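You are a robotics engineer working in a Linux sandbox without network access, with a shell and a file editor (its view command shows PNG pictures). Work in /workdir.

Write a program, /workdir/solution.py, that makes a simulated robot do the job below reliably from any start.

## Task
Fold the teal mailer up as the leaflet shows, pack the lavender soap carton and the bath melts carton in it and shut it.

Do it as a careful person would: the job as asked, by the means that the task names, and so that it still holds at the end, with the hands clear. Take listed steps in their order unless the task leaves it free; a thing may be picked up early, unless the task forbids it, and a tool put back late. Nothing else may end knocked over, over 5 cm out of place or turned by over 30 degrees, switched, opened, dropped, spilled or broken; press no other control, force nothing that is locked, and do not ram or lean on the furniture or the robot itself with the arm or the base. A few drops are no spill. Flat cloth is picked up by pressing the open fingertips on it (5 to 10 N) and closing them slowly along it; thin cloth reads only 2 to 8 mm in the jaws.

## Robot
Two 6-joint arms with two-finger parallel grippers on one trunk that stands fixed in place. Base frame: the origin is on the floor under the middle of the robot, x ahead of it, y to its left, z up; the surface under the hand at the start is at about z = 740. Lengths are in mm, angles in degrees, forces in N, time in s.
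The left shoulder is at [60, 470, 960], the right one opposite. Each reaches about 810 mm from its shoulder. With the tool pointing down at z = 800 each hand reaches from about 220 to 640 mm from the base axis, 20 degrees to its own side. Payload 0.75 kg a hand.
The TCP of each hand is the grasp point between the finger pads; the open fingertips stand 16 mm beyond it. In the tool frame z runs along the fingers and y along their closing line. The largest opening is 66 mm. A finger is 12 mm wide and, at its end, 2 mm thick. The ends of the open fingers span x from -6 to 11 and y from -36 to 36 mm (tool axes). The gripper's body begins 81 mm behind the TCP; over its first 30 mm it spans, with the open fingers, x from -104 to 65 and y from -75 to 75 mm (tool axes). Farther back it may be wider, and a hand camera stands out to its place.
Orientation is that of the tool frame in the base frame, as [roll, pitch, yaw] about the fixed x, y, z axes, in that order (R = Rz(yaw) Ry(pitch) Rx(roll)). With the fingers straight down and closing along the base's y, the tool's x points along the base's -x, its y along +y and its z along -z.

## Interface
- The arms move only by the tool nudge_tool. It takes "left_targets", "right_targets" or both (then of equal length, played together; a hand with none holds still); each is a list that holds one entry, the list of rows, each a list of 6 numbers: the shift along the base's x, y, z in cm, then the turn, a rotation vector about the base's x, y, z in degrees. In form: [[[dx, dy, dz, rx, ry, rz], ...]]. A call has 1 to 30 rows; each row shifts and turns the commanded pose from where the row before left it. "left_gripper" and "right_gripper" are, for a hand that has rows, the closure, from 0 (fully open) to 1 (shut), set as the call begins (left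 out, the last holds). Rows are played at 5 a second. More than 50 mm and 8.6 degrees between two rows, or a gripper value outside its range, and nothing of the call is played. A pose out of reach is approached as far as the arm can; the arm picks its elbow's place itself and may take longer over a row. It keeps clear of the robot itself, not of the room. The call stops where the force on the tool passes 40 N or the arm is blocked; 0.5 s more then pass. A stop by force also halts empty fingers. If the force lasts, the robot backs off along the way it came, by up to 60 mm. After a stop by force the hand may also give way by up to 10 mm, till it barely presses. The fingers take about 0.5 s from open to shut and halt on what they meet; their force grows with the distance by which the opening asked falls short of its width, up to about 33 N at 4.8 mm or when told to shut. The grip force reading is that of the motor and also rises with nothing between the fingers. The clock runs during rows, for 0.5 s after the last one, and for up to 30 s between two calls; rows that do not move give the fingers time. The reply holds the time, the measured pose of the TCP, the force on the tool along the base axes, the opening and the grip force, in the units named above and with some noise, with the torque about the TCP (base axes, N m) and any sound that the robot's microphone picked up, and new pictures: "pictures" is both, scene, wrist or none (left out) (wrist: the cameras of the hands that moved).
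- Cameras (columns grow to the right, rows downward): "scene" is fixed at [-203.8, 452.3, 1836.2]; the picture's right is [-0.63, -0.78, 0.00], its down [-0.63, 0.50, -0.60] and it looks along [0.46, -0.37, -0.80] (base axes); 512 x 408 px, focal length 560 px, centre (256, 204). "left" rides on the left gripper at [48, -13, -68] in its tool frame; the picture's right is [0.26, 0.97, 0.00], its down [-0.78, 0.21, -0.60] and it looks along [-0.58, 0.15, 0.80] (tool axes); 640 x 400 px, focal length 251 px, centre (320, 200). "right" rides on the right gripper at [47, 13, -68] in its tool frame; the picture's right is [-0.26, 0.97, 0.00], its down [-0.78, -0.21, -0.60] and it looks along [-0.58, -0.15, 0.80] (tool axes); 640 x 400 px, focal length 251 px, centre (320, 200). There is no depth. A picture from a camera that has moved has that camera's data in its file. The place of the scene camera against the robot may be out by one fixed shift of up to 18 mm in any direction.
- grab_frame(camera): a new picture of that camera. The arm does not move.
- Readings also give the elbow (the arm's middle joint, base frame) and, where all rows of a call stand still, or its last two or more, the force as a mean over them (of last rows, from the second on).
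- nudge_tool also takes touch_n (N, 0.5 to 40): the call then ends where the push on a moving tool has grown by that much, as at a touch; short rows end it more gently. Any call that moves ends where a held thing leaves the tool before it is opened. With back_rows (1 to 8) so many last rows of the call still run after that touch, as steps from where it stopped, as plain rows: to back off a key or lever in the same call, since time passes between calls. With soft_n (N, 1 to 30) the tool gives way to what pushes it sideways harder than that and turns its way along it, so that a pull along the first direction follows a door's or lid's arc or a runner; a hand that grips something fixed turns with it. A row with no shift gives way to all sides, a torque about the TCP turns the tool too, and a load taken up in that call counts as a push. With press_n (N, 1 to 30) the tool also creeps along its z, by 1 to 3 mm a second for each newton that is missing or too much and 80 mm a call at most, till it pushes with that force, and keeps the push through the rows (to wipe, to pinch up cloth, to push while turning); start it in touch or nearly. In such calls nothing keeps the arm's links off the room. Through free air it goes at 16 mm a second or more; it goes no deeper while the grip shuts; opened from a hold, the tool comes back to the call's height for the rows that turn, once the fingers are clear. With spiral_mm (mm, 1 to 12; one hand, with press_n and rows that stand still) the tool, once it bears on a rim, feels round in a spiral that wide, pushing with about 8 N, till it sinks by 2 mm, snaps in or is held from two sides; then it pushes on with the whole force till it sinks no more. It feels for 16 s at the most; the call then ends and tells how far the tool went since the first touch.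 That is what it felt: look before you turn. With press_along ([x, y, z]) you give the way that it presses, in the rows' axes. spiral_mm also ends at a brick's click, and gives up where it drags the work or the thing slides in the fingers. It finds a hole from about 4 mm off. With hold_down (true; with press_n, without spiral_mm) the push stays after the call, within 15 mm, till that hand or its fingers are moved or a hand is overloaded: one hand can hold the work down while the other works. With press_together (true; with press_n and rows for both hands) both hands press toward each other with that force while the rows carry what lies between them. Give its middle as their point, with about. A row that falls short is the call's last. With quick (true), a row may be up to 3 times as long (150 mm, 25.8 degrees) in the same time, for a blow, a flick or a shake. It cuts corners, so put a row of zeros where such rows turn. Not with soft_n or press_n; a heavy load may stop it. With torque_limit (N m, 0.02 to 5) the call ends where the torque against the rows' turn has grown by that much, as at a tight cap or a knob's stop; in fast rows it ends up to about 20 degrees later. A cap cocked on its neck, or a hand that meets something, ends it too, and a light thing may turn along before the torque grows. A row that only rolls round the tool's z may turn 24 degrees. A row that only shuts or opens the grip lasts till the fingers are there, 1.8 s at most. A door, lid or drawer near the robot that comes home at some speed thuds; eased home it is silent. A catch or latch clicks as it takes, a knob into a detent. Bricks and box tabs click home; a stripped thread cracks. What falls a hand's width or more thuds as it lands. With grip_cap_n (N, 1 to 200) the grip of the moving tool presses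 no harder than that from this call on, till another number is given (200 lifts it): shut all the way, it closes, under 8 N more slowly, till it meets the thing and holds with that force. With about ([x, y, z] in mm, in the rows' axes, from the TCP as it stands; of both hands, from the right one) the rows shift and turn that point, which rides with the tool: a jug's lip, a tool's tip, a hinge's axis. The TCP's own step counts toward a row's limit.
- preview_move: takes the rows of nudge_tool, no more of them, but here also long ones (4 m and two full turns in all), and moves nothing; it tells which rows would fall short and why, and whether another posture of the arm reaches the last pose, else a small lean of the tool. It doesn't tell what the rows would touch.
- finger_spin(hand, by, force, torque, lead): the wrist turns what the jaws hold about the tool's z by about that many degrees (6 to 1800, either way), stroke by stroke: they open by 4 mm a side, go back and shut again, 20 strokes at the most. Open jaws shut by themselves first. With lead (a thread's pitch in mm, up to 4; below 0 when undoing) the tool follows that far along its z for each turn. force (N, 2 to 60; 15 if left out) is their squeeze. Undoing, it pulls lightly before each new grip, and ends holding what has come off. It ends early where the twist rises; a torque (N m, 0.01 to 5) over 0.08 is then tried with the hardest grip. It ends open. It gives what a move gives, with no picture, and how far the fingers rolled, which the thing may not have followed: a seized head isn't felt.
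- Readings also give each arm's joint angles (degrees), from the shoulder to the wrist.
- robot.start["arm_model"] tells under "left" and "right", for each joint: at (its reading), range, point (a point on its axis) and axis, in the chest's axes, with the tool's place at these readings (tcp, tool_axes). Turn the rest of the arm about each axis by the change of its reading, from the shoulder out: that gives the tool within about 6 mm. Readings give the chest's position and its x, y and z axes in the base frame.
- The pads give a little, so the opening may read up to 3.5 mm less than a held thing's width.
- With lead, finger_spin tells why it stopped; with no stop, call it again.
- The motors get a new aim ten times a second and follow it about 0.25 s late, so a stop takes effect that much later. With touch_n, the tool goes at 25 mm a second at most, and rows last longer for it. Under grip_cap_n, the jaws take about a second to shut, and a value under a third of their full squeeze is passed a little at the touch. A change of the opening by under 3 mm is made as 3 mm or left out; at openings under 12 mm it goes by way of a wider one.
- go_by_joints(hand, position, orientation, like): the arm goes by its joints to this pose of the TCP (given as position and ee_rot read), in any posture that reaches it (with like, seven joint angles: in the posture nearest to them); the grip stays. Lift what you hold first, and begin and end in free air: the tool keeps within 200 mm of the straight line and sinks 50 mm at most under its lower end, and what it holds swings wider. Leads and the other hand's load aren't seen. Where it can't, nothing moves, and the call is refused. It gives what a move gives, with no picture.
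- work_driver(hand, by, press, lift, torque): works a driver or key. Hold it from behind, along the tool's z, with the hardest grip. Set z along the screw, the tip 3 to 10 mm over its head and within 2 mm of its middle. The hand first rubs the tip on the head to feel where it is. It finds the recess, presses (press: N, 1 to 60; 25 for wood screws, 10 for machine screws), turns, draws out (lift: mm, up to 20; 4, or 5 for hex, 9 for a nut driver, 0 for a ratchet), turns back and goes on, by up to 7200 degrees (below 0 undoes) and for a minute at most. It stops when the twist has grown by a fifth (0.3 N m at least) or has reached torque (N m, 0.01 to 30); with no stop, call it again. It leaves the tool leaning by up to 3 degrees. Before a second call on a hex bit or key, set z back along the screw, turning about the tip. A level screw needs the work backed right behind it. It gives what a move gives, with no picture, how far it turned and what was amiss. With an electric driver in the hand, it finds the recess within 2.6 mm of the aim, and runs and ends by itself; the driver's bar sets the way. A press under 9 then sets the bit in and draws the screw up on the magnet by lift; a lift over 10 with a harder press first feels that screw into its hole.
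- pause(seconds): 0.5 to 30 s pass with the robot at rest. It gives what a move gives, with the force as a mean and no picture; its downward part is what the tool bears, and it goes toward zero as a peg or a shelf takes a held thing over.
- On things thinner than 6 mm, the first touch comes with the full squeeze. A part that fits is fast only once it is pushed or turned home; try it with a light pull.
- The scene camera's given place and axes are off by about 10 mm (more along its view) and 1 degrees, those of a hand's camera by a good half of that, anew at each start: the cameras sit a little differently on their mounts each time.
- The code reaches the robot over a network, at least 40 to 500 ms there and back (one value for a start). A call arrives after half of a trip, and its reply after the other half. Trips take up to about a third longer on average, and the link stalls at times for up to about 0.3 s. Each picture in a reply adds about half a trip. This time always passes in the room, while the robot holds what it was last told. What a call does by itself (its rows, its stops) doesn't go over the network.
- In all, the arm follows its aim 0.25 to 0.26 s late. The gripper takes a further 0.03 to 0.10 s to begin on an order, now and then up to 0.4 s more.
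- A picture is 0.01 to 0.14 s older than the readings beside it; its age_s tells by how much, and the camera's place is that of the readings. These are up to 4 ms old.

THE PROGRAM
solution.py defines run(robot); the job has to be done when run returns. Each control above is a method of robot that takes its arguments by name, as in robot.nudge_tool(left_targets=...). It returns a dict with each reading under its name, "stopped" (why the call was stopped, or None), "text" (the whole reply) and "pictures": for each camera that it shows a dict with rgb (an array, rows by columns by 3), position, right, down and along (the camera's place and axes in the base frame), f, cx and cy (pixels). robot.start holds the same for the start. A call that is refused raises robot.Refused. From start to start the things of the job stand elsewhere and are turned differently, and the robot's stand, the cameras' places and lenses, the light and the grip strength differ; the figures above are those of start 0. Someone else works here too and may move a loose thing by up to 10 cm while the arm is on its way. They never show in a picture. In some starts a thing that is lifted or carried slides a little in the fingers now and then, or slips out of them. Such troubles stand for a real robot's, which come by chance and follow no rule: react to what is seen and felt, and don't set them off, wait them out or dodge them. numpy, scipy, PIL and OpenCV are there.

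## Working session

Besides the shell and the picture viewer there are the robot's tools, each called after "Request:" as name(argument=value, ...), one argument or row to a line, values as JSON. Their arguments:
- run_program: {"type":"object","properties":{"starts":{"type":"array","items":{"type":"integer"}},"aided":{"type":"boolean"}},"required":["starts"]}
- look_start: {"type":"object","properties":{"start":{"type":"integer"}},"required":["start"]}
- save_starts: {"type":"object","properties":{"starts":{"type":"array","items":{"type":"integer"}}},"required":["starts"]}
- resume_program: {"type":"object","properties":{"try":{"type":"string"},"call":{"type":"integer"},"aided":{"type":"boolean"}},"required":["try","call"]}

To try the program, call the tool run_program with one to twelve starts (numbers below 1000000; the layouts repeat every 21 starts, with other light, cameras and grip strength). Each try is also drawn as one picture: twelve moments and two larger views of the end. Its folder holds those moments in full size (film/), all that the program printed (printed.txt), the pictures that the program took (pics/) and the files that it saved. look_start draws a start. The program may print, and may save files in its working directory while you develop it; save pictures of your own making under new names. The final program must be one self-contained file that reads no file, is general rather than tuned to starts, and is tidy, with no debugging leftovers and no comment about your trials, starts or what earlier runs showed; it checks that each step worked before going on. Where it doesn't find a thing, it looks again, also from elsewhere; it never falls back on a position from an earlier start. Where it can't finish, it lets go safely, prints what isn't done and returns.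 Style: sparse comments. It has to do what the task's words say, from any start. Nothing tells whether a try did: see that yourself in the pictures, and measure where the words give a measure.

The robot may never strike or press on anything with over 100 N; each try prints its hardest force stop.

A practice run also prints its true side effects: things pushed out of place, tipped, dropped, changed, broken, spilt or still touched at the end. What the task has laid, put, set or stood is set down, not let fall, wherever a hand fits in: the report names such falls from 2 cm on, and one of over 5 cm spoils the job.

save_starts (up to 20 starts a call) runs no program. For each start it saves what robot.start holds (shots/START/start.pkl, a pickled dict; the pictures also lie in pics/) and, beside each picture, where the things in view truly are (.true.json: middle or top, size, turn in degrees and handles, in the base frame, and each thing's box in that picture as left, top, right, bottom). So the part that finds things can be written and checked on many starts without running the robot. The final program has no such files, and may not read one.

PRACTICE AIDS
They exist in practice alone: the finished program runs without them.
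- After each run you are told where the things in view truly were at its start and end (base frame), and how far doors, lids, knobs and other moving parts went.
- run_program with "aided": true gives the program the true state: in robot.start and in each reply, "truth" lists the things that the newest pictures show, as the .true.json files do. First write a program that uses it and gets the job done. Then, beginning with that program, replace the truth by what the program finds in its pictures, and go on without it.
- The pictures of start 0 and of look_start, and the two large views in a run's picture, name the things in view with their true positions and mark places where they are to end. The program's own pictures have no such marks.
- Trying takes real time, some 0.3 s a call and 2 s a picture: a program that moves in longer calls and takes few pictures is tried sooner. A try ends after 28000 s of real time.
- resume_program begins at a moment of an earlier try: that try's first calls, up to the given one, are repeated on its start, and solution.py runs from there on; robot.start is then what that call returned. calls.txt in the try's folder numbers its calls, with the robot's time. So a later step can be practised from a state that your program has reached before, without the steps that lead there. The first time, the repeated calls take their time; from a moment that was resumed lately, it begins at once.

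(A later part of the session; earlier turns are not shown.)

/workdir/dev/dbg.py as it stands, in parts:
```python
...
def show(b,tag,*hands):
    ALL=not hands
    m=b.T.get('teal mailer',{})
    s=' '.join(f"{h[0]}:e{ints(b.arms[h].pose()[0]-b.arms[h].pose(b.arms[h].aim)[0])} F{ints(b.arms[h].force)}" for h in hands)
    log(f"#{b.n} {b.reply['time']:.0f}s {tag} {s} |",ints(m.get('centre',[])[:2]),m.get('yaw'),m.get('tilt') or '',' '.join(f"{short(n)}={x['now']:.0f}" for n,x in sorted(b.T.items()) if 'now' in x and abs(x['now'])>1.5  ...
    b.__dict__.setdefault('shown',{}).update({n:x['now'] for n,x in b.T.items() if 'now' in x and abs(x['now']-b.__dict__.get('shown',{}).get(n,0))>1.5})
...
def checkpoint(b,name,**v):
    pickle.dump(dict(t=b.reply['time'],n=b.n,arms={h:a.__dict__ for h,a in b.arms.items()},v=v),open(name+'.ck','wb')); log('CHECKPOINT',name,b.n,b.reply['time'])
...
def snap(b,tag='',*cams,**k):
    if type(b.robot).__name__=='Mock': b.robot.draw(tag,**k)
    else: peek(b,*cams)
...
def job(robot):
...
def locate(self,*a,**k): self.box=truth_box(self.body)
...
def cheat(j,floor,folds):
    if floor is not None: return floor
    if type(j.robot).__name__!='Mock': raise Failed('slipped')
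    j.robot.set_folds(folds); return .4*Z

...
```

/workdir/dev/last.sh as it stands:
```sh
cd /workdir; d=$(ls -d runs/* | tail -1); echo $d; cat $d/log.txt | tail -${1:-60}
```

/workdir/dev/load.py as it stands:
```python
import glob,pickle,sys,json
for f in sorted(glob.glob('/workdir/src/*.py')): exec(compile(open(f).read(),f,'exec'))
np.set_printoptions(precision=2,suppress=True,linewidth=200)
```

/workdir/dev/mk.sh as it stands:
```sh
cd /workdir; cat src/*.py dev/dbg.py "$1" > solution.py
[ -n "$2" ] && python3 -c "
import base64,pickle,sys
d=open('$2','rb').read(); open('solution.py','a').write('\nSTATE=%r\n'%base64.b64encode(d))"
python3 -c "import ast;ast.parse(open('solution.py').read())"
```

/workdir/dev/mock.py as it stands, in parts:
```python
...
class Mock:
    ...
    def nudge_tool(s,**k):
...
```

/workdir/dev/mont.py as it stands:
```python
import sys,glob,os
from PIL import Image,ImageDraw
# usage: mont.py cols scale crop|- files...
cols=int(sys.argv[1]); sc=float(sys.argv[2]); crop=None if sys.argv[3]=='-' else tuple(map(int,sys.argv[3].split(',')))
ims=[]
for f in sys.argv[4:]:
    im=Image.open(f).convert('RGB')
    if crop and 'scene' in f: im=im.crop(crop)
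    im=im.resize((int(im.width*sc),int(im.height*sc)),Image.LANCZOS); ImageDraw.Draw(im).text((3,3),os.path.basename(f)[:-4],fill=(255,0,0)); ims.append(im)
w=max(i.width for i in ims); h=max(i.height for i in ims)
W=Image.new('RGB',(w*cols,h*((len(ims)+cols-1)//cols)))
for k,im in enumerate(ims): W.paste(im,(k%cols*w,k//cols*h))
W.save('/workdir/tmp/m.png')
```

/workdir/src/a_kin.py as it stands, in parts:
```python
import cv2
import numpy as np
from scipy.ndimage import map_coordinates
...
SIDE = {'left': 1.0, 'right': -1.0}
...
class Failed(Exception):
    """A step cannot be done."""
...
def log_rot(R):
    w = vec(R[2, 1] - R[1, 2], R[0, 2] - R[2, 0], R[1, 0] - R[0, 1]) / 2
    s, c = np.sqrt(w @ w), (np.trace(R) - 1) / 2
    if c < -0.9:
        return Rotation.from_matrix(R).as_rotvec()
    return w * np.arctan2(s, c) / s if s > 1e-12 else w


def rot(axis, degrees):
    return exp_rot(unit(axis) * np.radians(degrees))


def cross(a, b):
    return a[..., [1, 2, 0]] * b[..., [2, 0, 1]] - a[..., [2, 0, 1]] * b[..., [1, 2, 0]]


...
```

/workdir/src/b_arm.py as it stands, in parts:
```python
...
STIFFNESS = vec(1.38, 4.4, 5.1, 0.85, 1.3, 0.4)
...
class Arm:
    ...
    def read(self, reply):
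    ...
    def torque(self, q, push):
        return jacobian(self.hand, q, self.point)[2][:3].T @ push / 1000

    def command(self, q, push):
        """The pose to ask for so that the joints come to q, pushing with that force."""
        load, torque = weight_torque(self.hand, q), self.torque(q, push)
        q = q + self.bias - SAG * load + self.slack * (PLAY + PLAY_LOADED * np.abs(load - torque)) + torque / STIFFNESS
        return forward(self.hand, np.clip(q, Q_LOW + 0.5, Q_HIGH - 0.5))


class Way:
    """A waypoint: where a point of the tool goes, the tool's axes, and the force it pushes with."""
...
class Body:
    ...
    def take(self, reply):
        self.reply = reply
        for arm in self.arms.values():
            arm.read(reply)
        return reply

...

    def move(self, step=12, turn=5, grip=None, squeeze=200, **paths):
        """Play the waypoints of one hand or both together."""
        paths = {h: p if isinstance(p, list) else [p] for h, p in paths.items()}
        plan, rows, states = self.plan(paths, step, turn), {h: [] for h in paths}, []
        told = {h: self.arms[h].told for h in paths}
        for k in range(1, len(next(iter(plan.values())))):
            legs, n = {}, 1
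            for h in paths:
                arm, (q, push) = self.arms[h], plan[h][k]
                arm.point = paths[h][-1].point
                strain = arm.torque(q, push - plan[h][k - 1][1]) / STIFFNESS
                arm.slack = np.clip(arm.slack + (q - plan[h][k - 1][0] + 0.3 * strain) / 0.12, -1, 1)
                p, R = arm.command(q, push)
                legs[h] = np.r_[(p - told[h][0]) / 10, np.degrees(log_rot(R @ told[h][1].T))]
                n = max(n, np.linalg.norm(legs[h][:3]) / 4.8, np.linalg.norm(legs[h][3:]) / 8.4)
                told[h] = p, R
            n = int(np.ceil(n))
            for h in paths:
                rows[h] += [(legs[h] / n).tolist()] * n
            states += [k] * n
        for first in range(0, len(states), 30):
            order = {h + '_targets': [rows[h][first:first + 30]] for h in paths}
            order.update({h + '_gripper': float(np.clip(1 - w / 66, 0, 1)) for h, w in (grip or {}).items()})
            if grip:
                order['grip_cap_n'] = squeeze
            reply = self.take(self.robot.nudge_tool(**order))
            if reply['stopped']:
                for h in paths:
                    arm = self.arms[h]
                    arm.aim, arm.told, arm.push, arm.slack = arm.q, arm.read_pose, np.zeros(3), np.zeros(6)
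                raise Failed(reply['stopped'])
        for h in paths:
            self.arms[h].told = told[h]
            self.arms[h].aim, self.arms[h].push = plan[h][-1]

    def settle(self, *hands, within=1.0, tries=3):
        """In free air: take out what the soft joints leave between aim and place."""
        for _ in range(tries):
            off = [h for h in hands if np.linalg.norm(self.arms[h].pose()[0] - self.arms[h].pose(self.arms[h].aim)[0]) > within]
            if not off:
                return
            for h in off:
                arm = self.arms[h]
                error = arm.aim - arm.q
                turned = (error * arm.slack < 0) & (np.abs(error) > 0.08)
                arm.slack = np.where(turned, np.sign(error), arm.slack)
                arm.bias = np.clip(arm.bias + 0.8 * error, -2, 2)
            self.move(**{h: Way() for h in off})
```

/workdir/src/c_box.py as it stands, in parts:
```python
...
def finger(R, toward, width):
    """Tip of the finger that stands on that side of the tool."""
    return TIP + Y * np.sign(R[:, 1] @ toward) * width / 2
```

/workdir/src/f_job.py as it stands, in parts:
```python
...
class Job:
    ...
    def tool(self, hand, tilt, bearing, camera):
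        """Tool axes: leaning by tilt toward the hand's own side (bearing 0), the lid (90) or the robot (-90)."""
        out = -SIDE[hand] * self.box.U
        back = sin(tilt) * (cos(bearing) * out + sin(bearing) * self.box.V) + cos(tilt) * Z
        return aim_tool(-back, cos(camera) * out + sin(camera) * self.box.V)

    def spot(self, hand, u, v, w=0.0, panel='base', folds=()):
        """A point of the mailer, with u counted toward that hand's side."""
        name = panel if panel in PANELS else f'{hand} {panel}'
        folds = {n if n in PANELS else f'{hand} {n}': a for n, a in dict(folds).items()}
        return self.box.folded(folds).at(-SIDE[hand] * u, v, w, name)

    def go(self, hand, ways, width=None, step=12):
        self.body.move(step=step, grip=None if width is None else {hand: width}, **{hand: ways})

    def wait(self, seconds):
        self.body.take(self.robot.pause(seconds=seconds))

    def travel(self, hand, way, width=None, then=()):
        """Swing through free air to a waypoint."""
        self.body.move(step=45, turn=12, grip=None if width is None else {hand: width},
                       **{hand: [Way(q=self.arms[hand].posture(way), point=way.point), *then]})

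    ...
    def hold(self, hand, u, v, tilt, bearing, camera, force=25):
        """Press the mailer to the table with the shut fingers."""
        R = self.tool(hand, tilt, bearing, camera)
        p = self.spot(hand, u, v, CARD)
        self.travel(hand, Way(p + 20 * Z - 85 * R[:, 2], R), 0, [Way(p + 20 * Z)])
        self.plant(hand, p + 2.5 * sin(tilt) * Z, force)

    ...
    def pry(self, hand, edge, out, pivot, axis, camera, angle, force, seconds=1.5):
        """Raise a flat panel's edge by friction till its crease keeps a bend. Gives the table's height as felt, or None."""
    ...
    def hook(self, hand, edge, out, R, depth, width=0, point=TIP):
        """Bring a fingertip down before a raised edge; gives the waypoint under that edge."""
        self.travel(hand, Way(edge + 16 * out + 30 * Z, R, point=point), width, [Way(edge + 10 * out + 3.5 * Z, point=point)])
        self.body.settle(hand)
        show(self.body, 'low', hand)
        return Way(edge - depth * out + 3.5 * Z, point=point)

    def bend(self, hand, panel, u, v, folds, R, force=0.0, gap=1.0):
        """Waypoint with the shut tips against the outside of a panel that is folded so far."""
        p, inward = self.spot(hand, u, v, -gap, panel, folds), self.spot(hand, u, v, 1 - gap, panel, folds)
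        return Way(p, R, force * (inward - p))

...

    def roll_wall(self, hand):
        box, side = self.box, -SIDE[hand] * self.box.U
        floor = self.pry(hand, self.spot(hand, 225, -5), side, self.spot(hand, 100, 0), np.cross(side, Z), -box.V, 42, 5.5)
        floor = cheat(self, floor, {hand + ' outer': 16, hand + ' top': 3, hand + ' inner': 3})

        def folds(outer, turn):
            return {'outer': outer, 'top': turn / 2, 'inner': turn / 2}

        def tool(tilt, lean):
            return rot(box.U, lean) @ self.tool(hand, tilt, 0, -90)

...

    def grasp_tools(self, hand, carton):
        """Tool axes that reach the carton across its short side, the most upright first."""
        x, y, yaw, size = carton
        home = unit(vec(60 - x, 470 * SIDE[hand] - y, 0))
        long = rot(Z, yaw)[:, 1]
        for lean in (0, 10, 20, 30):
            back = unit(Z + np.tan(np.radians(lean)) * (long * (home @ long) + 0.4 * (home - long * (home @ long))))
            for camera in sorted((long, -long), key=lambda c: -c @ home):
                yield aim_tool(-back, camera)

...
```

```bash
cd /workdir && sh dev/last.sh
```

```text
runs/032_start15
#167 390s TRIAL 5.5 13 0.85 1.5 1.5 tip 231,-5,1 F 2,-3,12 l:e0,0,1 F2,-1,20 | 441,-30 -87.0  BW=61 FW=65 LBE=77 LFE=81 RBE=81 RFE=84 
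#168 392s met tip 224,-5,2 F 7,-2,3 l:e0,1,0 F-1,6,23 | 441,-30 -87.0   
#169 392s 2 tip 224,-5,5 F 7,0,-3 l:e0,0,1 F-2,8,24 | 441,-30 -87.0   
#170 393s 4 tip 224,-5,9 F 6,-1,-2 l:e0,0,1 F0,7,22 | 441,-30 -87.0  ROW=2 
#171 394s 7 tip 223,-5,16 F 6,-2,-2 l:e0,0,1 F-2,6,24 | 441,-30 -87.0  RIW=4 RWT=4 
#172 395s 11 tip 222,-5,24 F 6,0,-1 l:e0,0,1 F-1,6,22 | 441,-30 -87.0  RIW=7 RWT=7 
#173 396s 16 tip 218,-5,35 F 6,-2,0 l:e0,0,1 F-1,6,22 | 441,-30 -87.0  RIW=11 ROW=4 RWT=12 
#174 397s 22 tip 212,-5,48 F 6,-4,2 l:e0,0,1 F0,6,22 | 441,-30 -87.0  RIW=14 ROW=7 RWT=15 
#175 398s 30 tip 190,-10,64 F 2,-3,0 l:e0,1,0 F0,6,22 | 441,-30 -87.0  RIW=-2 RWT=3 
#176 401s end tip 190,-10,64 F 1,-2,0 l:e0,1,0 F-1,6,22 | 441,-30 -87.0   
#177 403s off tip 239,-4,68 F -1,4,-2 l:e0,0,0 F-2,1,23 | 441,-30 -87.0   
#180 408s TRIAL 7.5 13 0.85 1.5 1.6 tip 231,-4,2 F 1,0,9 l:e0,0,0 F-2,0,20 | 441,-30 -87.0   
#181 409s met tip 224,-5,2 F 8,-2,1 l:e0,0,0 F-1,9,24 | 441,-30 -87.0   
#182 410s 2 tip 224,-4,5 F 8,0,-2 l:e0,0,0 F-1,9,23 | 441,-30 -87.0  RWT=4 
#183 411s 4 tip 224,-4,10 F 8,-1,-2 l:e0,0,0 F-1,8,22 | 441,-30 -87.0  RIW=2 RWT=7 
#184 412s 7 tip 222,-5,17 F 7,0,-2 l:e0,0,0 F-1,8,23 | 441,-30 -87.0  RIW=5 RWT=10 
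#185 413s 11 tip 220,-4,25 F 7,-1,0 l:e0,0,0 F0,9,22 | 441,-30 -87.0  RIW=9 RWT=14 
#186 414s 16 tip 214,-5,37 F 6,-1,0 l:e0,0,0 F-1,7,22 | 441,-30 -87.0  RIW=14 RWT=21 
#187 415s 22 tip 207,-4,50 F 5,-1,1 l:e1,0,0 F-1,8,23 | 441,-30 -87.0  ROW=3 RWT=28 
#188 416s 30 tip 196,-5,64 F 4,-1,2 l:e1,0,0 F-1,8,22 | 441,-30 -87.0  ROW=8 RWT=35 
#189 418s end tip 195,-5,65 F 5,-1,2 l:e0,0,1 F-1,8,22 | 441,-30 -87.0   
#190 421s off tip 239,-4,68 F -2,3,-1 l:e0,0,1 F1,-1,22 | 441,-30 -87.0  RWT=15 
CHECKPOINT pried 190 420.9
```

```bash
cd /workdir && python3 - <<'E'
s=open('src/f_job.py').read()
a=s.index("    def roll_wall(self"); b=s.index("    def grasp_tools(self")
s=s[:a]+'''    def wall_tool(self, hand, tilt, lean=10):
        return rot(self.box.U, lean) @ self.tool(hand, tilt, 0, -90)

    def raise_side(self, hand):
        box, side = self.box, -SIDE[hand] * self.box.U
        floor = self.pry(hand, self.spot(hand, 225, -5), side, self.spot(hand, 156, 0), np.cross(side, Z), -box.V, 44, 7.5)
        floor = cheat(self, floor, {hand + ' top': 15})
        R = self.wall_tool(hand, 60, 0)
        point = finger(R, -Z, 66)
        ways = [self.hook(hand, self.spot(hand, 223, -10) + floor, side, R, 38, 66, point)]
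        for angle in (8, 25, 45, 65, 86):
            p = self.spot(hand, 178, -10, -1, 'inner', {'outer': angle, 'top': 20, 'inner': 3})
            ways.append(Way(p + floor, self.wall_tool(hand, 62 - angle / 4, angle / 12), point=point))
        for w in ways:
            self.go(hand, w, step=14)
            show(self.body, 'up', hand)
        self.wait(1)
        self.go(hand, [ways[-2], ways[-3], Way(ways[-3].p + 12 * side - 10 * Z, point=point),
                       Way(ways[-3].p + 75 * side + 50 * Z, point=point), Way(ways[-3].p + 115 * side + 25 * Z, point=point)], step=25)
        show(self.body, 'let go', hand)

    def roll_wall(self, hand):
        side = -SIDE[hand] * self.box.U

        def way(outer, turn, width, tilt, force=0.0, gap=0.5):
            R = self.wall_tool(hand, tilt)
            top = min(0.7 * turn, 90)
            w = self.bend(hand, 'inner', 199, -10, {'outer': outer, 'top': top, 'inner': turn - top}, R, force, gap)
            w.point = finger(R, -side, width)
            return w
        ways = [way(40, 12, 54, 46, 0, 25), way(45, 15, 54, 46, 0, 5), way(68, 22, 54, 44, 1.5), way(90, 24, 54, 40, 2), way(90, 42, 54, 36, 3),
                way(90, 60, 54, 36, 3.5), way(90, 78, 54, 29, 3.5)]
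        for w in ways:
            self.go(hand, w, 54, step=14)
            show(self.body, 'over', hand)
        snap(self.body, 'up', hand, az=180, el=5)
        for turn, width, tilt, force in ((95, 50, 19, 3.5), (112, 44, 10, 3), (132, 35, 5, 2), (155, 23, 2, 1), (180, 9, 0, 0)):
            w = way(90, turn, width, tilt, force)
            self.go(hand, w, width, step=8)
            show(self.body, f'roll {turn} w{self.arms[hand].width}', hand)
            if turn in (95, 155):
                snap(self.body, str(turn), hand, az=180, el=5)
        self.go(hand, Way(point=w.point), 0)
        self.wait(1)
        show(self.body, f'pinched w{self.arms[hand].width}', hand)
        self.go(hand, Way(), 30)
        show(self.body, 'open', hand)
        snap(self.body, 'open', hand, 'scene', az=180)

'''+s[b:]
open('src/f_job.py','w').write(s)
E
cat > dev/e24.py <<'E'
def main(robot):
    j,b=job(robot)
    if 'STATE' not in globals(): j.hold('left',45,0,16,0,90,22); j.locate()
    j.raise_side('right'); j.locate()
    checkpoint(b,'side')
    j.roll_wall('right')
    checkpoint(b,'rolled')
E
sh dev/mk.sh dev/e24.py && python3 dev/mock.py "x=442,y=-28,yaw=-88,stiff=1.2,folds={'back':70,'front':78,'left back ear':78,'right back ear':78,'left front ear':80,'right front ear':80}"
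```

```text
#14 30s pried 15.3 floor 0.4 r:e-10,18,-3 F-3,-3,1 | 443,-28 -87.0  BW=68 FW=78 LBE=78 LFE=80 RBE=78 RFE=80 RIW=8 RWT=8 r_tipm~table:13 r_tipm~right inner:10
#16 35s low r:e0,0,0 F-3,-1,2 | 443,-28 -86.9  RWT=15 
#17 37s up r:e0,0,0 F-3,-1,2 | 443,-27 -86.9   
#18 38s up r:e2,-2,-1 F4,0,-3 | 443,-27 -86.9  RIW=10 ROW=5 RWT=18 r_fingerm~right inner:0 r_tipm~right inner:2
#19 39s up r:e4,-5,-1 F5,-1,-2 | 443,-27 -86.9  RIW=13 ROW=17 RWT=22 r_tipm~right inner:2
#20 40s up r:e7,-7,0 F2,-3,-1 | 443,-27 -86.9  ROW=35 r_tipm~right inner:5
#21 41s up r:e8,-7,2 F2,-3,0 | 443,-27 -87.0  RIW=15 ROW=53 RWT=25 r_tipm~right inner:6
#22 42s up r:e8,-5,3 F0,-4,3 | 443,-27 -87.0  RBE=83 RFE=85 ROW=75 r_tipm~right inner:5
#24 46s let go r:e0,0,0 F1,0,1 | 443,-26 -87.0  RBE=78 RFE=80 RIW=8 ROW=37 RWT=15 r_tipm~right inner:7
CHECKPOINT side 24 46.2
#25 48s over r:e0,0,0 F-3,-1,2 | 443,-26 -87.0   
#26 49s over r:e0,0,0 F-1,-1,-2 | 443,-26 -87.0  ROW=40 r_tipp~right inner:0
#27 51s over r:e1,0,1 F1,-2,-1 | 443,-26 -87.0  RFE=82 RIW=13 ROW=63 RWT=23 r_tipp~right inner:2
#28 52s over r:e2,0,2 F-1,-3,3 | 443,-26 -87.0  RBE=84 RFE=86 RIW=19 ROW=77 RWT=31 r_tipp~right inner:4
#29 53s over r:e1,2,2 F-3,-2,1 | 443,-26 -87.1  RIW=24 RWT=40 r_tipp~right inner:5
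#30 54s over r:e1,4,7 F-9,-4,12 | 443,-26 -87.1  RBE=88 RFE=89 ROW=87 r_tipp~right inner:5 r_tipm~right top:9
#31 55s over r:e3,-1,1 F-7,-4,7 | 443,-26 -87.1  RBE=86 RIW=30 ROW=82 RWT=57 r_tipp~right inner:5
#32 56s roll 95 w50.1 r:e4,-3,1 F-7,-2,5 | 443,-26 -87.1  RIW=37 ROW=84 RWT=63 r_tipp~right inner:6
#33 57s roll 112 w44.1 r:e5,-3,3 F1,-3,5 | 443,-26 -87.1  RBE=88 RIW=56 ROW=86 RWT=58 r_tipp~right inner:7
#34 58s roll 132 w35.2 r:e6,-3,6 F-7,-5,10 | 443,-26 -87.1  RIW=76 RWT=54 r_tipp~right inner:9
#35 59s roll 155 w23.8 r:e7,-2,11 F-10,-6,17 | 443,-26 -87.1  BW=67 RIW=100 ROW=88 RWT=49 r_tipp~right inner:13
#36 60s roll 180 w11.5 r:e8,1,13 F-1,-2,13 | 443,-25 -87.1  RBE=90 RIW=123 r_tipp~right inner:27
#38 61s pinched w7.4 r:e8,-1,10 F-1,-7,15 | 443,-25 -87.2  RIW=127 RWT=53 r_tipp~right inner:40 r_fingerp~right inner:9
#39 62s open r:e3,7,8 F4,2,4 | 443,-25 -87.2  RIW=105 RWT=45 r_tipp~right inner:17
CHECKPOINT rolled 39 62.2
  {'left': array([  46.,   54.,   64.,   14.,   51., -139.]), 'right': array([46., 41., 82., -9., 49., 48.])} real 9s
```

```bash
cd /workdir && python3 - <<'E'
s=open('src/f_job.py').read()
a=s.index("        ways = [way(40, 12, 54"); b=s.index("            w = way(90, turn, width")
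s=s[:a]+'''        ways = [way(40, 12, 58, 46, 0, 25), way(45, 15, 58, 46, 0, 5), way(68, 22, 58, 46, 1.5), way(90, 24, 58, 46, 2), way(90, 42, 58, 46, 3),
                way(90, 60, 58, 41, 3.5), way(90, 78, 58, 34, 3.5)]
        for w in ways:
            self.go(hand, w, 58, step=14)
            show(self.body, 'over', hand)
        snap(self.body, 'up', hand, az=180, el=5)
        for turn, width, tilt, force in ((95, 52, 25, 3.5), (112, 45, 15, 3), (132, 36, 7, 2), (155, 23, 2, 1), (180, 9, 0, 0)):
'''+s[b:]
open('src/f_job.py','w').write(s)
E
sh dev/mk.sh dev/e24.py runs/031_start15/ears.ck
```

```text
(no output)
```

Request:
resume_program(
  try="runs/031_start15",
  call=162,
  aided=true,
)

```text
start 15: the program ran to its end; ended at 428 s after 32 calls; force stops 0; side effects: gift box is still touched; gift box right side is still touched; gift box right inner is still touched; picture: runs/033_start15/film.png
truly, at the start (base frame, mm): teal mailer middle [348.0, 19.0, 741.0], turned -96.0 degrees; lavender soap carton middle [535.0, 204.0, 749.0], turned 55.0 degrees; teal mailer inside top [352.0, 19.0, 743.0], turned -96.0 degrees; bath melts carton middle [442.0, -269.0, 749.0], turned -25.0 degrees; teal mailer right inner wall middle [327.0, -174.0, 741.0], turned to 0.0 degrees (shut 90.0, open 0.0); teal mailer right wall top middle [330.0, -140.0, 741.0], turned to 0.0 degrees (shut 90.0, open 0.0); teal mailer right outer wall middle [334.0, -105.0, 741.0], turned to -0.0 degrees (shut 90.0, open 0.0); teal mailer right front ear middle [249.0, -86.0, 741.0], turned to -0.0 degrees (shut 90.0, open 0.0); teal mailer right back ear middle [422.0, -105.0, 741.0], turned to 0.0 degrees (shut 90.0, open 0.0); teal mailer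 front wall middle [261.0, 29.0, 741.0], turned to 0.0 degrees (shut 90.0, open 0.0); teal mailer right lid wing middle [510.0, -105.0, 741.0], turned to 0.0 degrees (shut 90.0, open 0.0); teal mailer back wall middle [436.0, 9.0, 741.0], turned to -0.0 degrees (shut 90.0, open 0.0); teal mailer lid middle [521.0, 0.0, 741.0], turned to -0.0 degrees (shut 90.0, open 0.0); teal mailer left front ear middle [275.0, 143.0, 741.0], turned to -0.0 degrees (shut 90.0, open 0.0); teal mailer left outer wall middle [362.0, 143.0, 741.0], turned to -0.0 degrees (shut 90.0, open 0.0)
truly, at the end (base frame, mm): teal mailer middle [442.0, -30.0, 741.0], turned -87.0 degrees; lavender soap carton middle [304.0, 429.0, 749.0], turned 90.0 degrees; teal mailer inside top [446.0, -30.0, 743.0], turned -87.0 degrees; bath melts carton middle [299.0, -430.0, 749.0], turned -90.0 degrees; teal mailer right inner wall middle [445.0, -97.0, 791.0], turned to 115.3 degrees (shut 90.0, open 0.0); teal mailer right wall top middle [446.0, -122.0, 808.0], turned to 14.7 degrees (shut 90.0, open 0.0); teal mailer right outer wall middle [446.0, -123.0, 773.0], turned to 90.7 degrees (shut 90.0, open 0.0); teal mailer right front ear middle [400.0, -121.0, 779.0], turned to 91.6 degrees (shut 90.0, open 0.0); teal mailer right back ear middle [495.0, -117.0, 780.0], turned to 91.4 degrees (shut 90.0, open 0.0); teal mailer left front ear middle [390.0, 61.0, 779.0], turned to 80.7 degrees (shut 90.0, open 0.0); teal mailer left back ear middle [486.0, 68.0, 780.0], turned to 76.7 degrees (shut 90.0, open 0.0); teal mailer left outer wall middle [435.0, 95.0, 742.0], turned to 0.0 degrees (shut 90.0, open 0.0); teal mailer front wall middle [372.0, -33.0, 770.0], turned to 65.3 degrees (shut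 90.0, open 0.0); teal mailer back wall middle [513.0, -27.0, 769.0], turned to 61.7 degrees (shut 90.0, open 0.0); teal mailer right lid wing middle [559.0, -130.0, 846.0], turned to -0.1 degrees (shut 90.0, open 0.0); teal mailer lid middle [554.0, -25.0, 845.0], turned to -0.1 degrees (shut 90.0, open 0.0)
truly, parts that move: teal mailer right inner wall turns from 90 (shut) to 0 (open) degrees: 0 at the start, 0 to 115.3 on the way, 115.3 at the end; teal mailer right wall top turns from 90 (shut) to 0 (open) degrees: 0 at the start, 0 to 21.7 on the way, 14.7 at the end; teal mailer right outer wall turns from 90 (shut) to 0 (open) degrees: -0 at the start, -0 to 97.4 on the way, 90.7 at the end; teal mailer right front ear turns from 90 (shut) to 0 (open) degrees: -0 at the start, -0 to 107.1 on the way, 91.6 at the end; teal mailer right back ear turns from 90 (shut) to 0 (open) degrees: 0 at the start, 0 to 105 on the way, 91.4 at the end; teal mailer front wall turns from 90 (shut) to 0 (open) degrees: 0 at the start, 0 to 65.3 on the way, 65.3 at the end; teal mailer right lid wing turns from 90 (shut) to 0 (open) degrees: 0 at the start, -0.1 to 0 on the way, -0.1 at the end; teal mailer back wall turns from 90 (shut) to 0 (open) degrees: -0 at the start, -0 to 61.7 on the way, 61.7 at the end
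```

```bash
cd /workdir && sh dev/last.sh
```

```text
runs/033_start15
#171 397s pried 1.0 floor 1.5 r:e-1,2,1 F-4,-9,5 | 441,-30 -87.0  BW=61 FW=65 LBE=77 LFE=81 RBE=81 RFE=84 RIW=36 RWT=14 
#174 403s low r:e0,0,0 F-2,0,2 | 441,-30 -87.0  RIW=15 RWT=2 
#175 405s up r:e0,0,0 F-2,0,1 | 441,-30 -87.0   
#176 406s up r:e1,-3,-3 F4,0,-3 | 441,-30 -87.0  RIW=17 ROW=7 RWT=4 
#177 407s up r:e1,-4,-4 F4,-1,-4 | 441,-30 -87.0  RIW=19 ROW=22 RWT=6 
#178 408s up r:e2,-3,-2 F0,-1,-1 | 441,-30 -87.0  ROW=43 
#179 409s up r:e2,-2,-1 F1,-1,-3 | 441,-30 -87.0  ROW=64 
#180 410s up r:e1,-1,0 F-2,-2,0 | 441,-30 -87.0  RBE=87 RFE=87 ROW=86 
#182 415s let go r:e0,0,-1 F0,0,1 | 441,-30 -87.0  RBE=81 RFE=84 RIW=16 RWT=3 
CHECKPOINT side 182 414.9
#183 417s over r:e-1,-1,-1 F1,0,1 | 441,-30 -87.0  ROW=43 
#184 418s over r:e0,1,-1 F0,0,-3 | 441,-30 -87.0   
#185 420s over r:e-2,3,-1 F0,-1,-2 | 441,-30 -87.0  ROW=72 
#186 421s over r:e-2,1,-1 F-2,-2,1 | 441,-30 -87.0  RBE=92 RFE=92 RIW=22 ROW=91 RWT=7 
#187 422s over r:e-1,2,0 F-2,-2,2 | 441,-30 -87.0  RBE=99 RFE=100 RIW=28 ROW=95 RWT=11 
#188 423s over r:e-2,3,0 F-2,-2,4 | 441,-30 -87.0  RBE=105 RFE=107 RIW=37 ROW=97 RWT=16 
#189 424s over r:e-2,2,-1 F-2,-1,4 | 441,-30 -87.0  RIW=55 RWT=21 
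#191 425s roll 95 w52.2 r:e-1,-1,-3 F-2,-2,3 | 441,-30 -87.0  RFE=106 RIW=78 
#193 426s roll 112 w45.3 r:e0,0,0 F-3,-2,3 | 441,-30 -87.0  RBE=100 RFE=101 RIW=94 ROW=95 
   ! 194 stopped in row 2 (right hand): the held thing left the tool; the commanded pose is now the measured one
EXC Failed('stopped in row 2 (right hand): the held thing left the tool; the commanded pose is now the measured one') main:760 roll_wall:607 go:390 move:672 move:261
```

```bash
cd /workdir && python3 - <<'E'
s=open('src/b_arm.py').read()
a=s.index("    def move(self"); b=s.index("    def settle(self")
s=s[:a]+'''    def move(self, step=12, turn=5, grip=None, squeeze=200, **paths):
        """Play the waypoints of one hand or both together."""
        paths = {h: p if isinstance(p, list) else [p] for h, p in paths.items()}
        plan, arms, poses = self.plan(paths, step, turn), [self.arms[h] for h in paths], []
        for k in range(1, len(plan[arms[0].hand])):
            poses.append([])
            for arm in arms:
                (q0, push0), (q, push) = plan[arm.hand][k - 1:k + 1]
                arm.point = paths[arm.hand][-1].point
                arm.slack = np.clip(arm.slack + (q - q0 + 0.3 * arm.torque(q, push - push0) / STIFFNESS) / 0.12, -1, 1)
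                poses[-1].append(arm.command(q, push))
        while poses:
            rows, done, told = [], [], [arm.told for arm in arms]
            for k, pose in enumerate(poses):
                legs = np.array([np.r_[(p - p0) / 10, np.degrees(log_rot(R @ R0.T))] for (p, R), (p0, R0) in zip(pose, told)])
                n = int(max(np.linalg.norm(legs[:, :3], axis=1).max() / 4.8, np.linalg.norm(legs[:, 3:], axis=1).max() / 8.4)) + 1
                if len(rows) + n > 30:
                    break
                rows, done, told = rows + [legs / n] * n, done + [k] * n, pose
            order = {arm.hand + '_targets': [np.array(rows)[:, i].tolist()] for i, arm in enumerate(arms)}
            if grip:
                order.update({h + '_gripper': float(np.clip(1 - w / 66, 0, 1)) for h, w in grip.items()}, grip_cap_n=squeeze)
            stopped = self.take(self.robot.nudge_tool(**order))['stopped']
            for arm, pose in zip(arms, told):
                arm.told = arm.read_pose if stopped else pose
            if not stopped:
                poses = poses[done[-1] + 1:]
            elif 'left the tool' in stopped:
                poses = poses[done[int(re.search(r'row (\\d+)', stopped)[1]) - 1]:]
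            else:
                for arm in arms:
                    arm.aim, arm.push, arm.slack = arm.q, np.zeros(3), np.zeros(6)
                raise Failed(stopped)
        for arm in arms:
            arm.aim, arm.push = plan[arm.hand][-1]

'''+s[b:]
open('src/b_arm.py','w').write(s)
s=open('src/a_kin.py').read()
s=s.replace("import cv2\n","import re\n\nimport cv2\n",1)
open('src/a_kin.py','w').write(s)
E
cat > dev/e26.py <<'E'
def main(robot):
    j,b=job(robot); h='right'
    j.roll_wall(h)
    checkpoint(b,'rolled')
E
sh dev/mk.sh dev/e26.py runs/033_start15/side.ck
```

```text
(no output)
```

Request:
resume_program(
  try="runs/033_start15",
  call=182,
  aided=true,
)

```text
start 15: the program ran to its end; ended at 437 s after 22 calls; force stops 0; side effects: gift box is still touched; gift box right side is still touched; gift box right inner is still touched; picture: runs/034_start15/film.png
truly, at the start (base frame, mm): teal mailer middle [348.0, 19.0, 741.0], turned -96.0 degrees; lavender soap carton middle [535.0, 204.0, 749.0], turned 55.0 degrees; teal mailer inside top [352.0, 19.0, 743.0], turned -96.0 degrees; bath melts carton middle [442.0, -269.0, 749.0], turned -25.0 degrees; teal mailer right inner wall middle [327.0, -174.0, 741.0], turned to 0.0 degrees (shut 90.0, open 0.0); teal mailer right wall top middle [330.0, -140.0, 741.0], turned to 0.0 degrees (shut 90.0, open 0.0); teal mailer right outer wall middle [334.0, -105.0, 741.0], turned to -0.0 degrees (shut 90.0, open 0.0); teal mailer right front ear middle [249.0, -86.0, 741.0], turned to -0.0 degrees (shut 90.0, open 0.0); teal mailer right back ear middle [422.0, -105.0, 741.0], turned to 0.0 degrees (shut 90.0, open 0.0); teal mailer front wall middle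 [261.0, 29.0, 741.0], turned to 0.0 degrees (shut 90.0, open 0.0); teal mailer right lid wing middle [510.0, -105.0, 741.0], turned to 0.0 degrees (shut 90.0, open 0.0); teal mailer back wall middle [436.0, 9.0, 741.0], turned to -0.0 degrees (shut 90.0, open 0.0); teal mailer lid middle [521.0, 0.0, 741.0], turned to -0.0 degrees (shut 90.0, open 0.0); teal mailer left front ear middle [275.0, 143.0, 741.0], turned to -0.0 degrees (shut 90.0, open 0.0); teal mailer left outer wall middle [362.0, 143.0, 741.0], turned to -0.0 degrees (shut 90.0, open 0.0)
truly, at the end (base frame, mm): teal mailer middle [444.0, -29.0, 742.0], turned -87.0 degrees; lavender soap carton middle [304.0, 429.0, 749.0], turned 90.0 degrees; teal mailer inside top [448.0, -29.0, 743.0], turned -87.0 degrees; bath melts carton middle [299.0, -430.0, 749.0], turned -90.0 degrees; teal mailer right wall top middle [449.0, -121.0, 808.0], turned to 22.9 degrees (shut 90.0, open 0.0); teal mailer right inner wall middle [448.0, -98.0, 789.0], turned to 111.7 degrees (shut 90.0, open 0.0); teal mailer right outer wall middle [449.0, -123.0, 773.0], turned to 89.6 degrees (shut 90.0, open 0.0); teal mailer right front ear middle [403.0, -122.0, 779.0], turned to 89.6 degrees (shut 90.0, open 0.0); teal mailer right back ear middle [497.0, -116.0, 780.0], turned to 89.6 degrees (shut 90.0, open 0.0); teal mailer left front ear middle [392.0, 62.0, 779.0], turned to 80.7 degrees (shut 90.0, open 0.0); teal mailer left back ear middle [487.0, 69.0, 780.0], turned to 76.7 degrees (shut 90.0, open 0.0); teal mailer left outer wall middle [437.0, 96.0, 742.0], turned to 0.2 degrees (shut 90.0, open 0.0); teal mailer front wall middle [375.0, -33.0, 770.0], turned to 65.7 degrees (shut 90.0, open 0.0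); teal mailer back wall middle [515.0, -25.0, 770.0], turned to 62.2 degrees (shut 90.0, open 0.0); teal mailer right lid wing middle [561.0, -128.0, 846.0], turned to -0.1 degrees (shut 90.0, open 0.0); teal mailer left inner wall middle [433.0, 165.0, 742.0], turned to -0.0 degrees (shut 90.0, open 0.0)
truly, parts that move: teal mailer right inner wall turns from 90 (shut) to 0 (open) degrees: 0 at the start, 0 to 116.2 on the way, 111.7 at the end; teal mailer right wall top turns from 90 (shut) to 0 (open) degrees: 0 at the start, 0 to 23 on the way, 22.9 at the end; teal mailer right outer wall turns from 90 (shut) to 0 (open) degrees: -0 at the start, -0 to 97.5 on the way, 89.6 at the end; teal mailer right front ear turns from 90 (shut) to 0 (open) degrees: -0 at the start, -0 to 107.5 on the way, 89.6 at the end; teal mailer right back ear turns from 90 (shut) to 0 (open) degrees: 0 at the start, 0 to 105.4 on the way, 89.6 at the end; teal mailer front wall turns from 90 (shut) to 0 (open) degrees: 0 at the start, 0 to 65.7 on the way, 65.7 at the end; teal mailer right lid wing turns from 90 (shut) to 0 (open) degrees: 0 at the start, -0.1 to 0 on the way, -0.1 at the end; teal mailer back wall turns from 90 (shut) to 0 (open) degrees: -0 at the start, -0 to 62.2 on the way, 62.2 at the end
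```

```bash
cd /workdir && sh dev/last.sh; ls $(ls -d runs/* | tail -1)/pics | tail
```

```text
runs/034_start15
#184 417s over r:e-1,-1,-1 F0,0,2 | 441,-30 -87.0  BW=61 FW=65 LBE=77 LFE=81 RBE=81 RFE=84 RIW=16 ROW=43 RWT=3 
#185 418s over r:e0,1,-1 F0,-1,-2 | 441,-30 -87.0   
#186 420s over r:e-2,2,-1 F0,-1,-3 | 441,-30 -87.0  ROW=72 
#187 421s over r:e-2,1,-2 F-3,-2,2 | 441,-30 -87.0  RBE=91 RFE=92 RIW=22 ROW=91 RWT=7 
#188 422s over r:e-2,2,-1 F-2,-3,2 | 441,-30 -87.0  RBE=100 RFE=102 RIW=28 ROW=95 RWT=11 
#189 423s over r:e-2,4,0 F-2,-2,4 | 441,-30 -87.0  RBE=105 RFE=108 RIW=37 ROW=98 RWT=17 
#190 424s over r:e-2,2,0 F-2,-1,3 | 441,-30 -87.0  RIW=54 RWT=20 
#192 425s roll 95 w52.2 r:e-1,-1,-3 F-2,-2,3 | 441,-30 -87.0  RFE=106 RIW=77 
#194 426s roll 112 w45.5 r:e0,0,0 F-3,-2,4 | 441,-30 -87.0  RBE=100 RFE=101 RIW=95 ROW=95 
   ! 195 stopped in row 2 (right hand): the held thing left the tool; the commanded pose is now the measured one
#196 429s roll 132 w35.9 r:e2,-1,4 F-3,-2,-1 | 442,-30 -87.0  RBE=91 RFE=91 RIW=114 ROW=90 RWT=16 
#197 430s roll 155 w31.5 r:e5,2,13 F-4,-5,2 | 443,-30 -87.0  RIW=116 RWT=19 
#199 432s roll 180 w31.5 r:e4,8,15 F0,0,4 | 443,-31 -87.0  RIW=114 RWT=22 
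#201 434s pinched w31.5 r:e4,8,15 F-1,0,5 | 443,-31 -87.0   
#202 436s open r:e5,10,17 F0,0,1 | 444,-29 -87.0  RIW=112 
CHECKPOINT rolled 204 436.2
236_right.json
236_right.png
238_right.json
238_right.png
243_right.json
243_right.png
248_right.json
248_right.png
249_scene.json
249_scene.png
```

```bash
cd /workdir && d=runs/034_start15/pics && python3 dev/mont.py 2 1.0 150,120,420,340 $d/238_right.png $d/243_right.png $d/248_right.png runs/034_start15/film/11*.png
```

```text
(no output)
```

View /workdir/tmp/m.png

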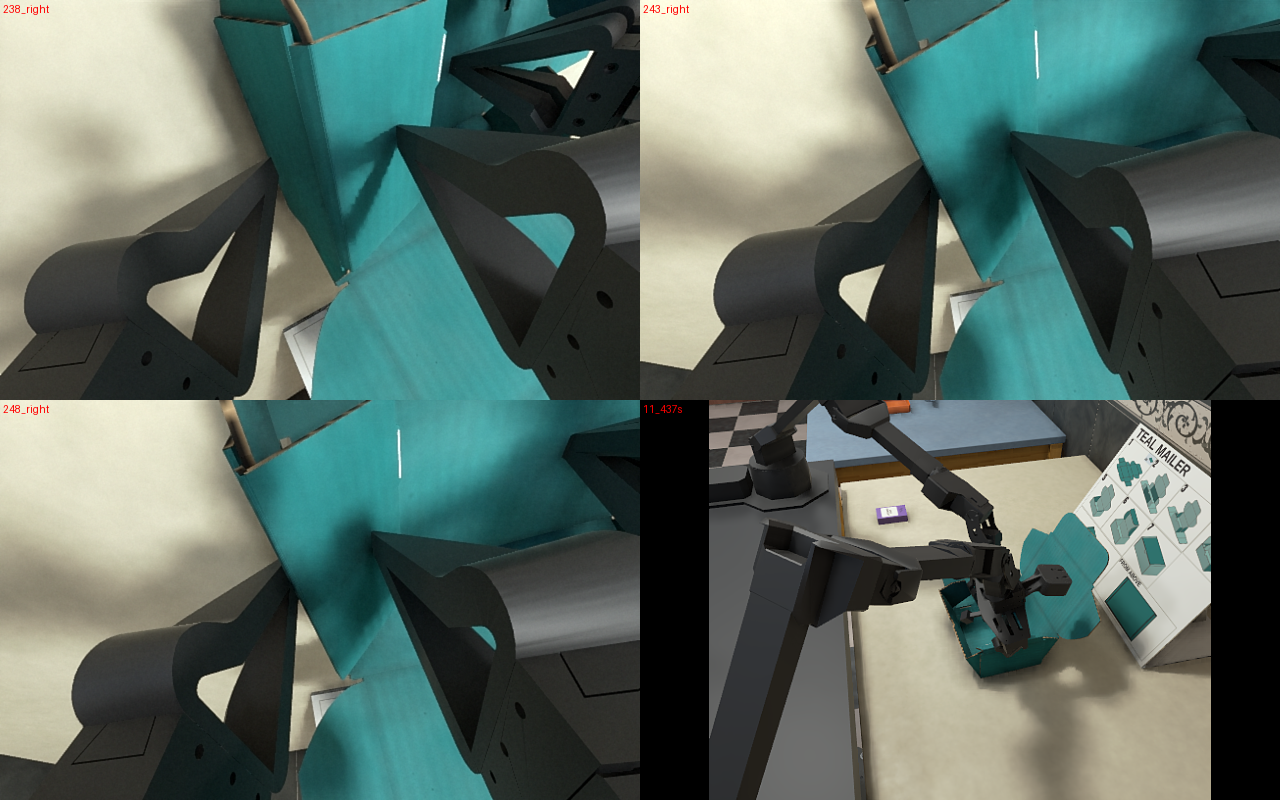

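```bash
cd /workdir && cat > dev/e27.py <<'E'
def main(robot):
    j,b=job(robot); h='right'; o='left'
    j.hold(o,150,10,30,0,90); j.locate()
    def way(angle,tilt,force,gap=3): return j.bend(h,'front',40,-102,{'front':angle},j.tool(h,tilt,-90,-90),force,gap)
    j.travel(h,Way(j.spot(h,40,-110,90),j.tool(h,25,-90,-90)),0)
    up=[way(60,30,0,8),way(85,30,2),way(110,28,4),way(130,22,6)]
    for top,F,T in ((143,7,7),(150,11,7),(143,7,25)):
        j.go(h,up+[way(top,18,F)],step=12); show(b,f'top {top}',h); j.wait(T); show(b,'held',h)
        j.go(h,[Way(w.p,w.R) for w in up[::-1]],step=14); show(b,'released',h)
    j.wait(20); show(b,'later')
E
sh dev/mk.sh dev/e27.py runs/030_start15/front.ck; sed -i 's/{short(n)}={x\[.now.\]:.0f}/{short(n)}={x["now"]:.0f}/' dev/dbg.py
```

```text
(no output)
```

Request:
resume_program(
  try="runs/030_start15",
  call=128,
  aided=true,
)

```text
start 15: the program ran to its end; ended at 266 s after 1 calls; force stops 0; side effects: none; picture: runs/035_start15/film.png
truly, at the start (base frame, mm): teal mailer middle [348.0, 19.0, 741.0], turned -96.0 degrees; lavender soap carton middle [535.0, 204.0, 749.0], turned 55.0 degrees; teal mailer inside top [352.0, 19.0, 743.0], turned -96.0 degrees; bath melts carton middle [442.0, -269.0, 749.0], turned -25.0 degrees; teal mailer right inner wall middle [327.0, -174.0, 741.0], turned to 0.0 degrees (shut 90.0, open 0.0); teal mailer right wall top middle [330.0, -140.0, 741.0], turned to 0.0 degrees (shut 90.0, open 0.0); teal mailer right outer wall middle [334.0, -105.0, 741.0], turned to -0.0 degrees (shut 90.0, open 0.0); teal mailer right front ear middle [249.0, -86.0, 741.0], turned to -0.0 degrees (shut 90.0, open 0.0); teal mailer right back ear middle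 [422.0, -105.0, 741.0], turned to 0.0 degrees (shut 90.0, open 0.0); teal mailer front wall middle [261.0, 29.0, 741.0], turned to 0.0 degrees (shut 90.0, open 0.0); teal mailer right lid wing middle [510.0, -105.0, 741.0], turned to 0.0 degrees (shut 90.0, open 0.0); teal mailer back wall middle [436.0, 9.0, 741.0], turned to -0.0 degrees (shut 90.0, open 0.0); teal mailer lid middle [521.0, 0.0, 741.0], turned to -0.0 degrees (shut 90.0, open 0.0); teal mailer left front ear middle [275.0, 143.0, 741.0], turned to -0.0 degrees (shut 90.0, open 0.0); teal mailer left outer wall middle [362.0, 143.0, 741.0], turned to -0.0 degrees (shut 90.0, open 0.0)
truly, at the end (base frame, mm): teal mailer middle [442.0, -28.0, 741.0], turned -88.0 degrees; lavender soap carton middle [304.0, 429.0, 749.0], turned 90.0 degrees; teal mailer inside top [446.0, -28.0, 743.0], turned -88.0 degrees; bath melts carton middle [299.0, -430.0, 749.0], turned -90.0 degrees; teal mailer left lid wing middle [534.0, 81.0, 853.0], turned to -0.0 degrees (shut 90.0, open 0.0); teal mailer left back ear middle [504.0, 89.0, 770.0], turned to -1.2 degrees (shut 90.0, open 0.0); teal mailer left front ear middle [374.0, 84.0, 771.0], turned to 0.2 degrees (shut 90.0, open 0.0); teal mailer left outer wall middle [436.0, 96.0, 742.0], turned to 0.0 degrees (shut 90.0, open 0.0); teal mailer lid middle [538.0, -24.0, 852.0], turned to -0.1 degrees (shut 90.0, open 0.0); teal mailer back wall middle [509.0, -26.0, 771.0], turned to 70.1 degrees (shut 90.0, open 0.0); teal mailer right front ear middle [384.0, -146.0, 771.0], turned to 0.0 degrees (shut 90.0, open 0.0); teal mailer front wall middle [379.0, -31.0, 772.0], turned to 77.9 degrees (shut 90.0, open 0.0); teal mailer left wall top middle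 [435.0, 131.0, 742.0], turned to 0.5 degrees (shut 90.0, open 0.0); teal mailer left inner wall middle [433.0, 165.0, 742.0], turned to -0.0 degrees (shut 90.0, open 0.0); teal mailer tuck flap middle [566.0, -23.0, 930.0], turned to 0.3 degrees (shut 90.0, open 0.0); teal mailer right outer wall middle [447.0, -153.0, 742.0], turned to 0.0 degrees (shut 90.0, open 0.0)
truly, parts that move: teal mailer right inner wall turns from 90 (shut) to 0 (open) degrees: 0 at the start, 0 to 0 on the way, 0 at the end; teal mailer right wall top turns from 90 (shut) to 0 (open) degrees: 0 at the start, 0 to 0 on the way, 0 at the end; teal mailer right outer wall turns from 90 (shut) to 0 (open) degrees: -0 at the start, -0 to -0 on the way, 0 at the end; teal mailer right front ear turns from 90 (shut) to 0 (open) degrees: -0 at the start, -0 to -0 on the way, 0 at the end; teal mailer right back ear turns from 90 (shut) to 0 (open) degrees: 0 at the start, 0 to 0 on the way, 0 at the end; teal mailer front wall turns from 90 (shut) to 0 (open) degrees: 0 at the start, 0 to 77.9 on the way, 77.9 at the end; teal mailer right lid wing turns from 90 (shut) to 0 (open) degrees: 0 at the start, 0 to 0 on the way, 0 at the end; teal mailer back wall turns from 90 (shut) to 0 (open) degrees: -0 at the start, -0 to 70.1 on the way, 70.1 at the end
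```

```bash
cd /workdir && sh dev/last.sh
```

```text
runs/035_start15
   ! 0 taken
EXC Failed('the left arm cannot reach [445. 165. 836.]') main:760 hold:430 travel:401 posture:160
```

```bash
cd /workdir && sed -i 's/j.hold(o,150,10,30,0,90)/j.hold(o,150,25,30,0,0)/' dev/e27.py && sh dev/mk.sh dev/e27.py && python3 dev/mock.py "x=442,y=-28,yaw=-88,stiff=1.2,folds={'back':70,'front':78}" | head -4; sh dev/mk.sh dev/e27.py runs/030_start15/front.ck
```

```text
#9 22s top 143 r:e1,-4,-1 F-8,-6,6 | 448,-29 -86.0  BW=68 FW=137 r_tipp~front:4 r_tipm~front:4
#10 29s held r:e3,-3,0 F-6,-4,6 | 450,-29 -85.1  FW=136 r_tipp~front:4 r_tipm~front:4
#11 31s released r:e0,0,0 F2,3,-1 | 450,-29 -85.0  FW=81 r_tipp~front:3 r_tipm~front:3
#12 34s top 150 r:e5,-1,4 F-7,-4,11 | 451,-29 -85.0  FW=140 LFE=-2 RFE=-2 r_tipp~front:5 r_tipm~front:5
```

Request:
resume_program(
  try="runs/030_start15",
  call=128,
  aided=true,
)

```text
start 15: the program ran to its end; ended at 354 s after 16 calls; force stops 0; side effects: gift box left side is still touched; picture: runs/036_start15/film.png
truly, at the start (base frame, mm): teal mailer middle [348.0, 19.0, 741.0], turned -96.0 degrees; lavender soap carton middle [535.0, 204.0, 749.0], turned 55.0 degrees; teal mailer inside top [352.0, 19.0, 743.0], turned -96.0 degrees; bath melts carton middle [442.0, -269.0, 749.0], turned -25.0 degrees; teal mailer right inner wall middle [327.0, -174.0, 741.0], turned to 0.0 degrees (shut 90.0, open 0.0); teal mailer right wall top middle [330.0, -140.0, 741.0], turned to 0.0 degrees (shut 90.0, open 0.0); teal mailer right outer wall middle [334.0, -105.0, 741.0], turned to -0.0 degrees (shut 90.0, open 0.0); teal mailer right front ear middle [249.0, -86.0, 741.0], turned to -0.0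 degrees (shut 90.0, open 0.0); teal mailer right back ear middle [422.0, -105.0, 741.0], turned to 0.0 degrees (shut 90.0, open 0.0); teal mailer front wall middle [261.0, 29.0, 741.0], turned to 0.0 degrees (shut 90.0, open 0.0); teal mailer right lid wing middle [510.0, -105.0, 741.0], turned to 0.0 degrees (shut 90.0, open 0.0); teal mailer back wall middle [436.0, 9.0, 741.0], turned to -0.0 degrees (shut 90.0, open 0.0); teal mailer lid middle [521.0, 0.0, 741.0], turned to -0.0 degrees (shut 90.0, open 0.0); teal mailer left front ear middle [275.0, 143.0, 741.0], turned to -0.0 degrees (shut 90.0, open 0.0); teal mailer left outer wall middle [362.0, 143.0, 741.0], turned to -0.0 degrees (shut 90.0, open 0.0)
truly, at the end (base frame, mm): teal mailer middle [448.0, -29.0, 742.0], turned -85.0 degrees; lavender soap carton middle [304.0, 429.0, 749.0], turned 90.0 degrees; teal mailer inside top [452.0, -29.0, 743.0], turned -85.0 degrees; bath melts carton middle [299.0, -430.0, 749.0], turned -90.0 degrees; teal mailer left wall top middle [435.0, 130.0, 741.0], turned to 0.6 degrees (shut 90.0, open 0.0); teal mailer left outer wall middle [438.0, 95.0, 741.0], turned to -0.1 degrees (shut 90.0, open 0.0); teal mailer left inner wall middle [432.0, 164.0, 742.0], turned to -0.0 degrees (shut 90.0, open 0.0); teal mailer front wall middle [390.0, -34.0, 773.0], turned to 85.8 degrees (shut 90.0, open 0.0); teal mailer left back ear middle [505.0, 91.0, 770.0], turned to -1.2 degrees (shut 90.0, open 0.0); teal mailer right front ear middle [397.0, -149.0, 771.0], turned to -5.5 degrees (shut 90.0, open 0.0); teal mailer left front ear middle [378.0, 80.0, 771.0], turned to -5.5 degrees (shut 90.0, open 0.0); teal mailer left lid wing middle [536.0, 84.0, 853.0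], turned to -0.0 degrees (shut 90.0, open 0.0); teal mailer right outer wall middle [459.0, -154.0, 742.0], turned to 0.0 degrees (shut 90.0, open 0.0); teal mailer back wall middle [515.0, -23.0, 771.0], turned to 70.1 degrees (shut 90.0, open 0.0); teal mailer right wall top middle [462.0, -188.0, 742.0], turned to 0.0 degrees (shut 90.0, open 0.0); teal mailer right back ear middle [525.0, -138.0, 770.0], turned to -1.2 degrees (shut 90.0, open 0.0)
truly, parts that move: teal mailer right inner wall turns from 90 (shut) to 0 (open) degrees: 0 at the start, 0 to 0 on the way, 0 at the end; teal mailer right wall top turns from 90 (shut) to 0 (open) degrees: 0 at the start, 0 to 0 on the way, 0 at the end; teal mailer right outer wall turns from 90 (shut) to 0 (open) degrees: -0 at the start, -0 to -0 on the way, 0 at the end; teal mailer right front ear turns from 90 (shut) to 0 (open) degrees: -0 at the start, -17.6 to -0 on the way, -5.5 at the end; teal mailer right back ear turns from 90 (shut) to 0 (open) degrees: 0 at the start, -1.2 to 0 on the way, -1.2 at the end; teal mailer front wall turns from 90 (shut) to 0 (open) degrees: 0 at the start, 0 to 144.4 on the way, 85.8 at the end; teal mailer right lid wing turns from 90 (shut) to 0 (open) degrees: 0 at the start, 0 to 0 on the way, 0 at the end; teal mailer back wall turns from 90 (shut) to 0 (open) degrees: -0 at the start, -0 to 70.1 on the way, 70.1 at the end
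```

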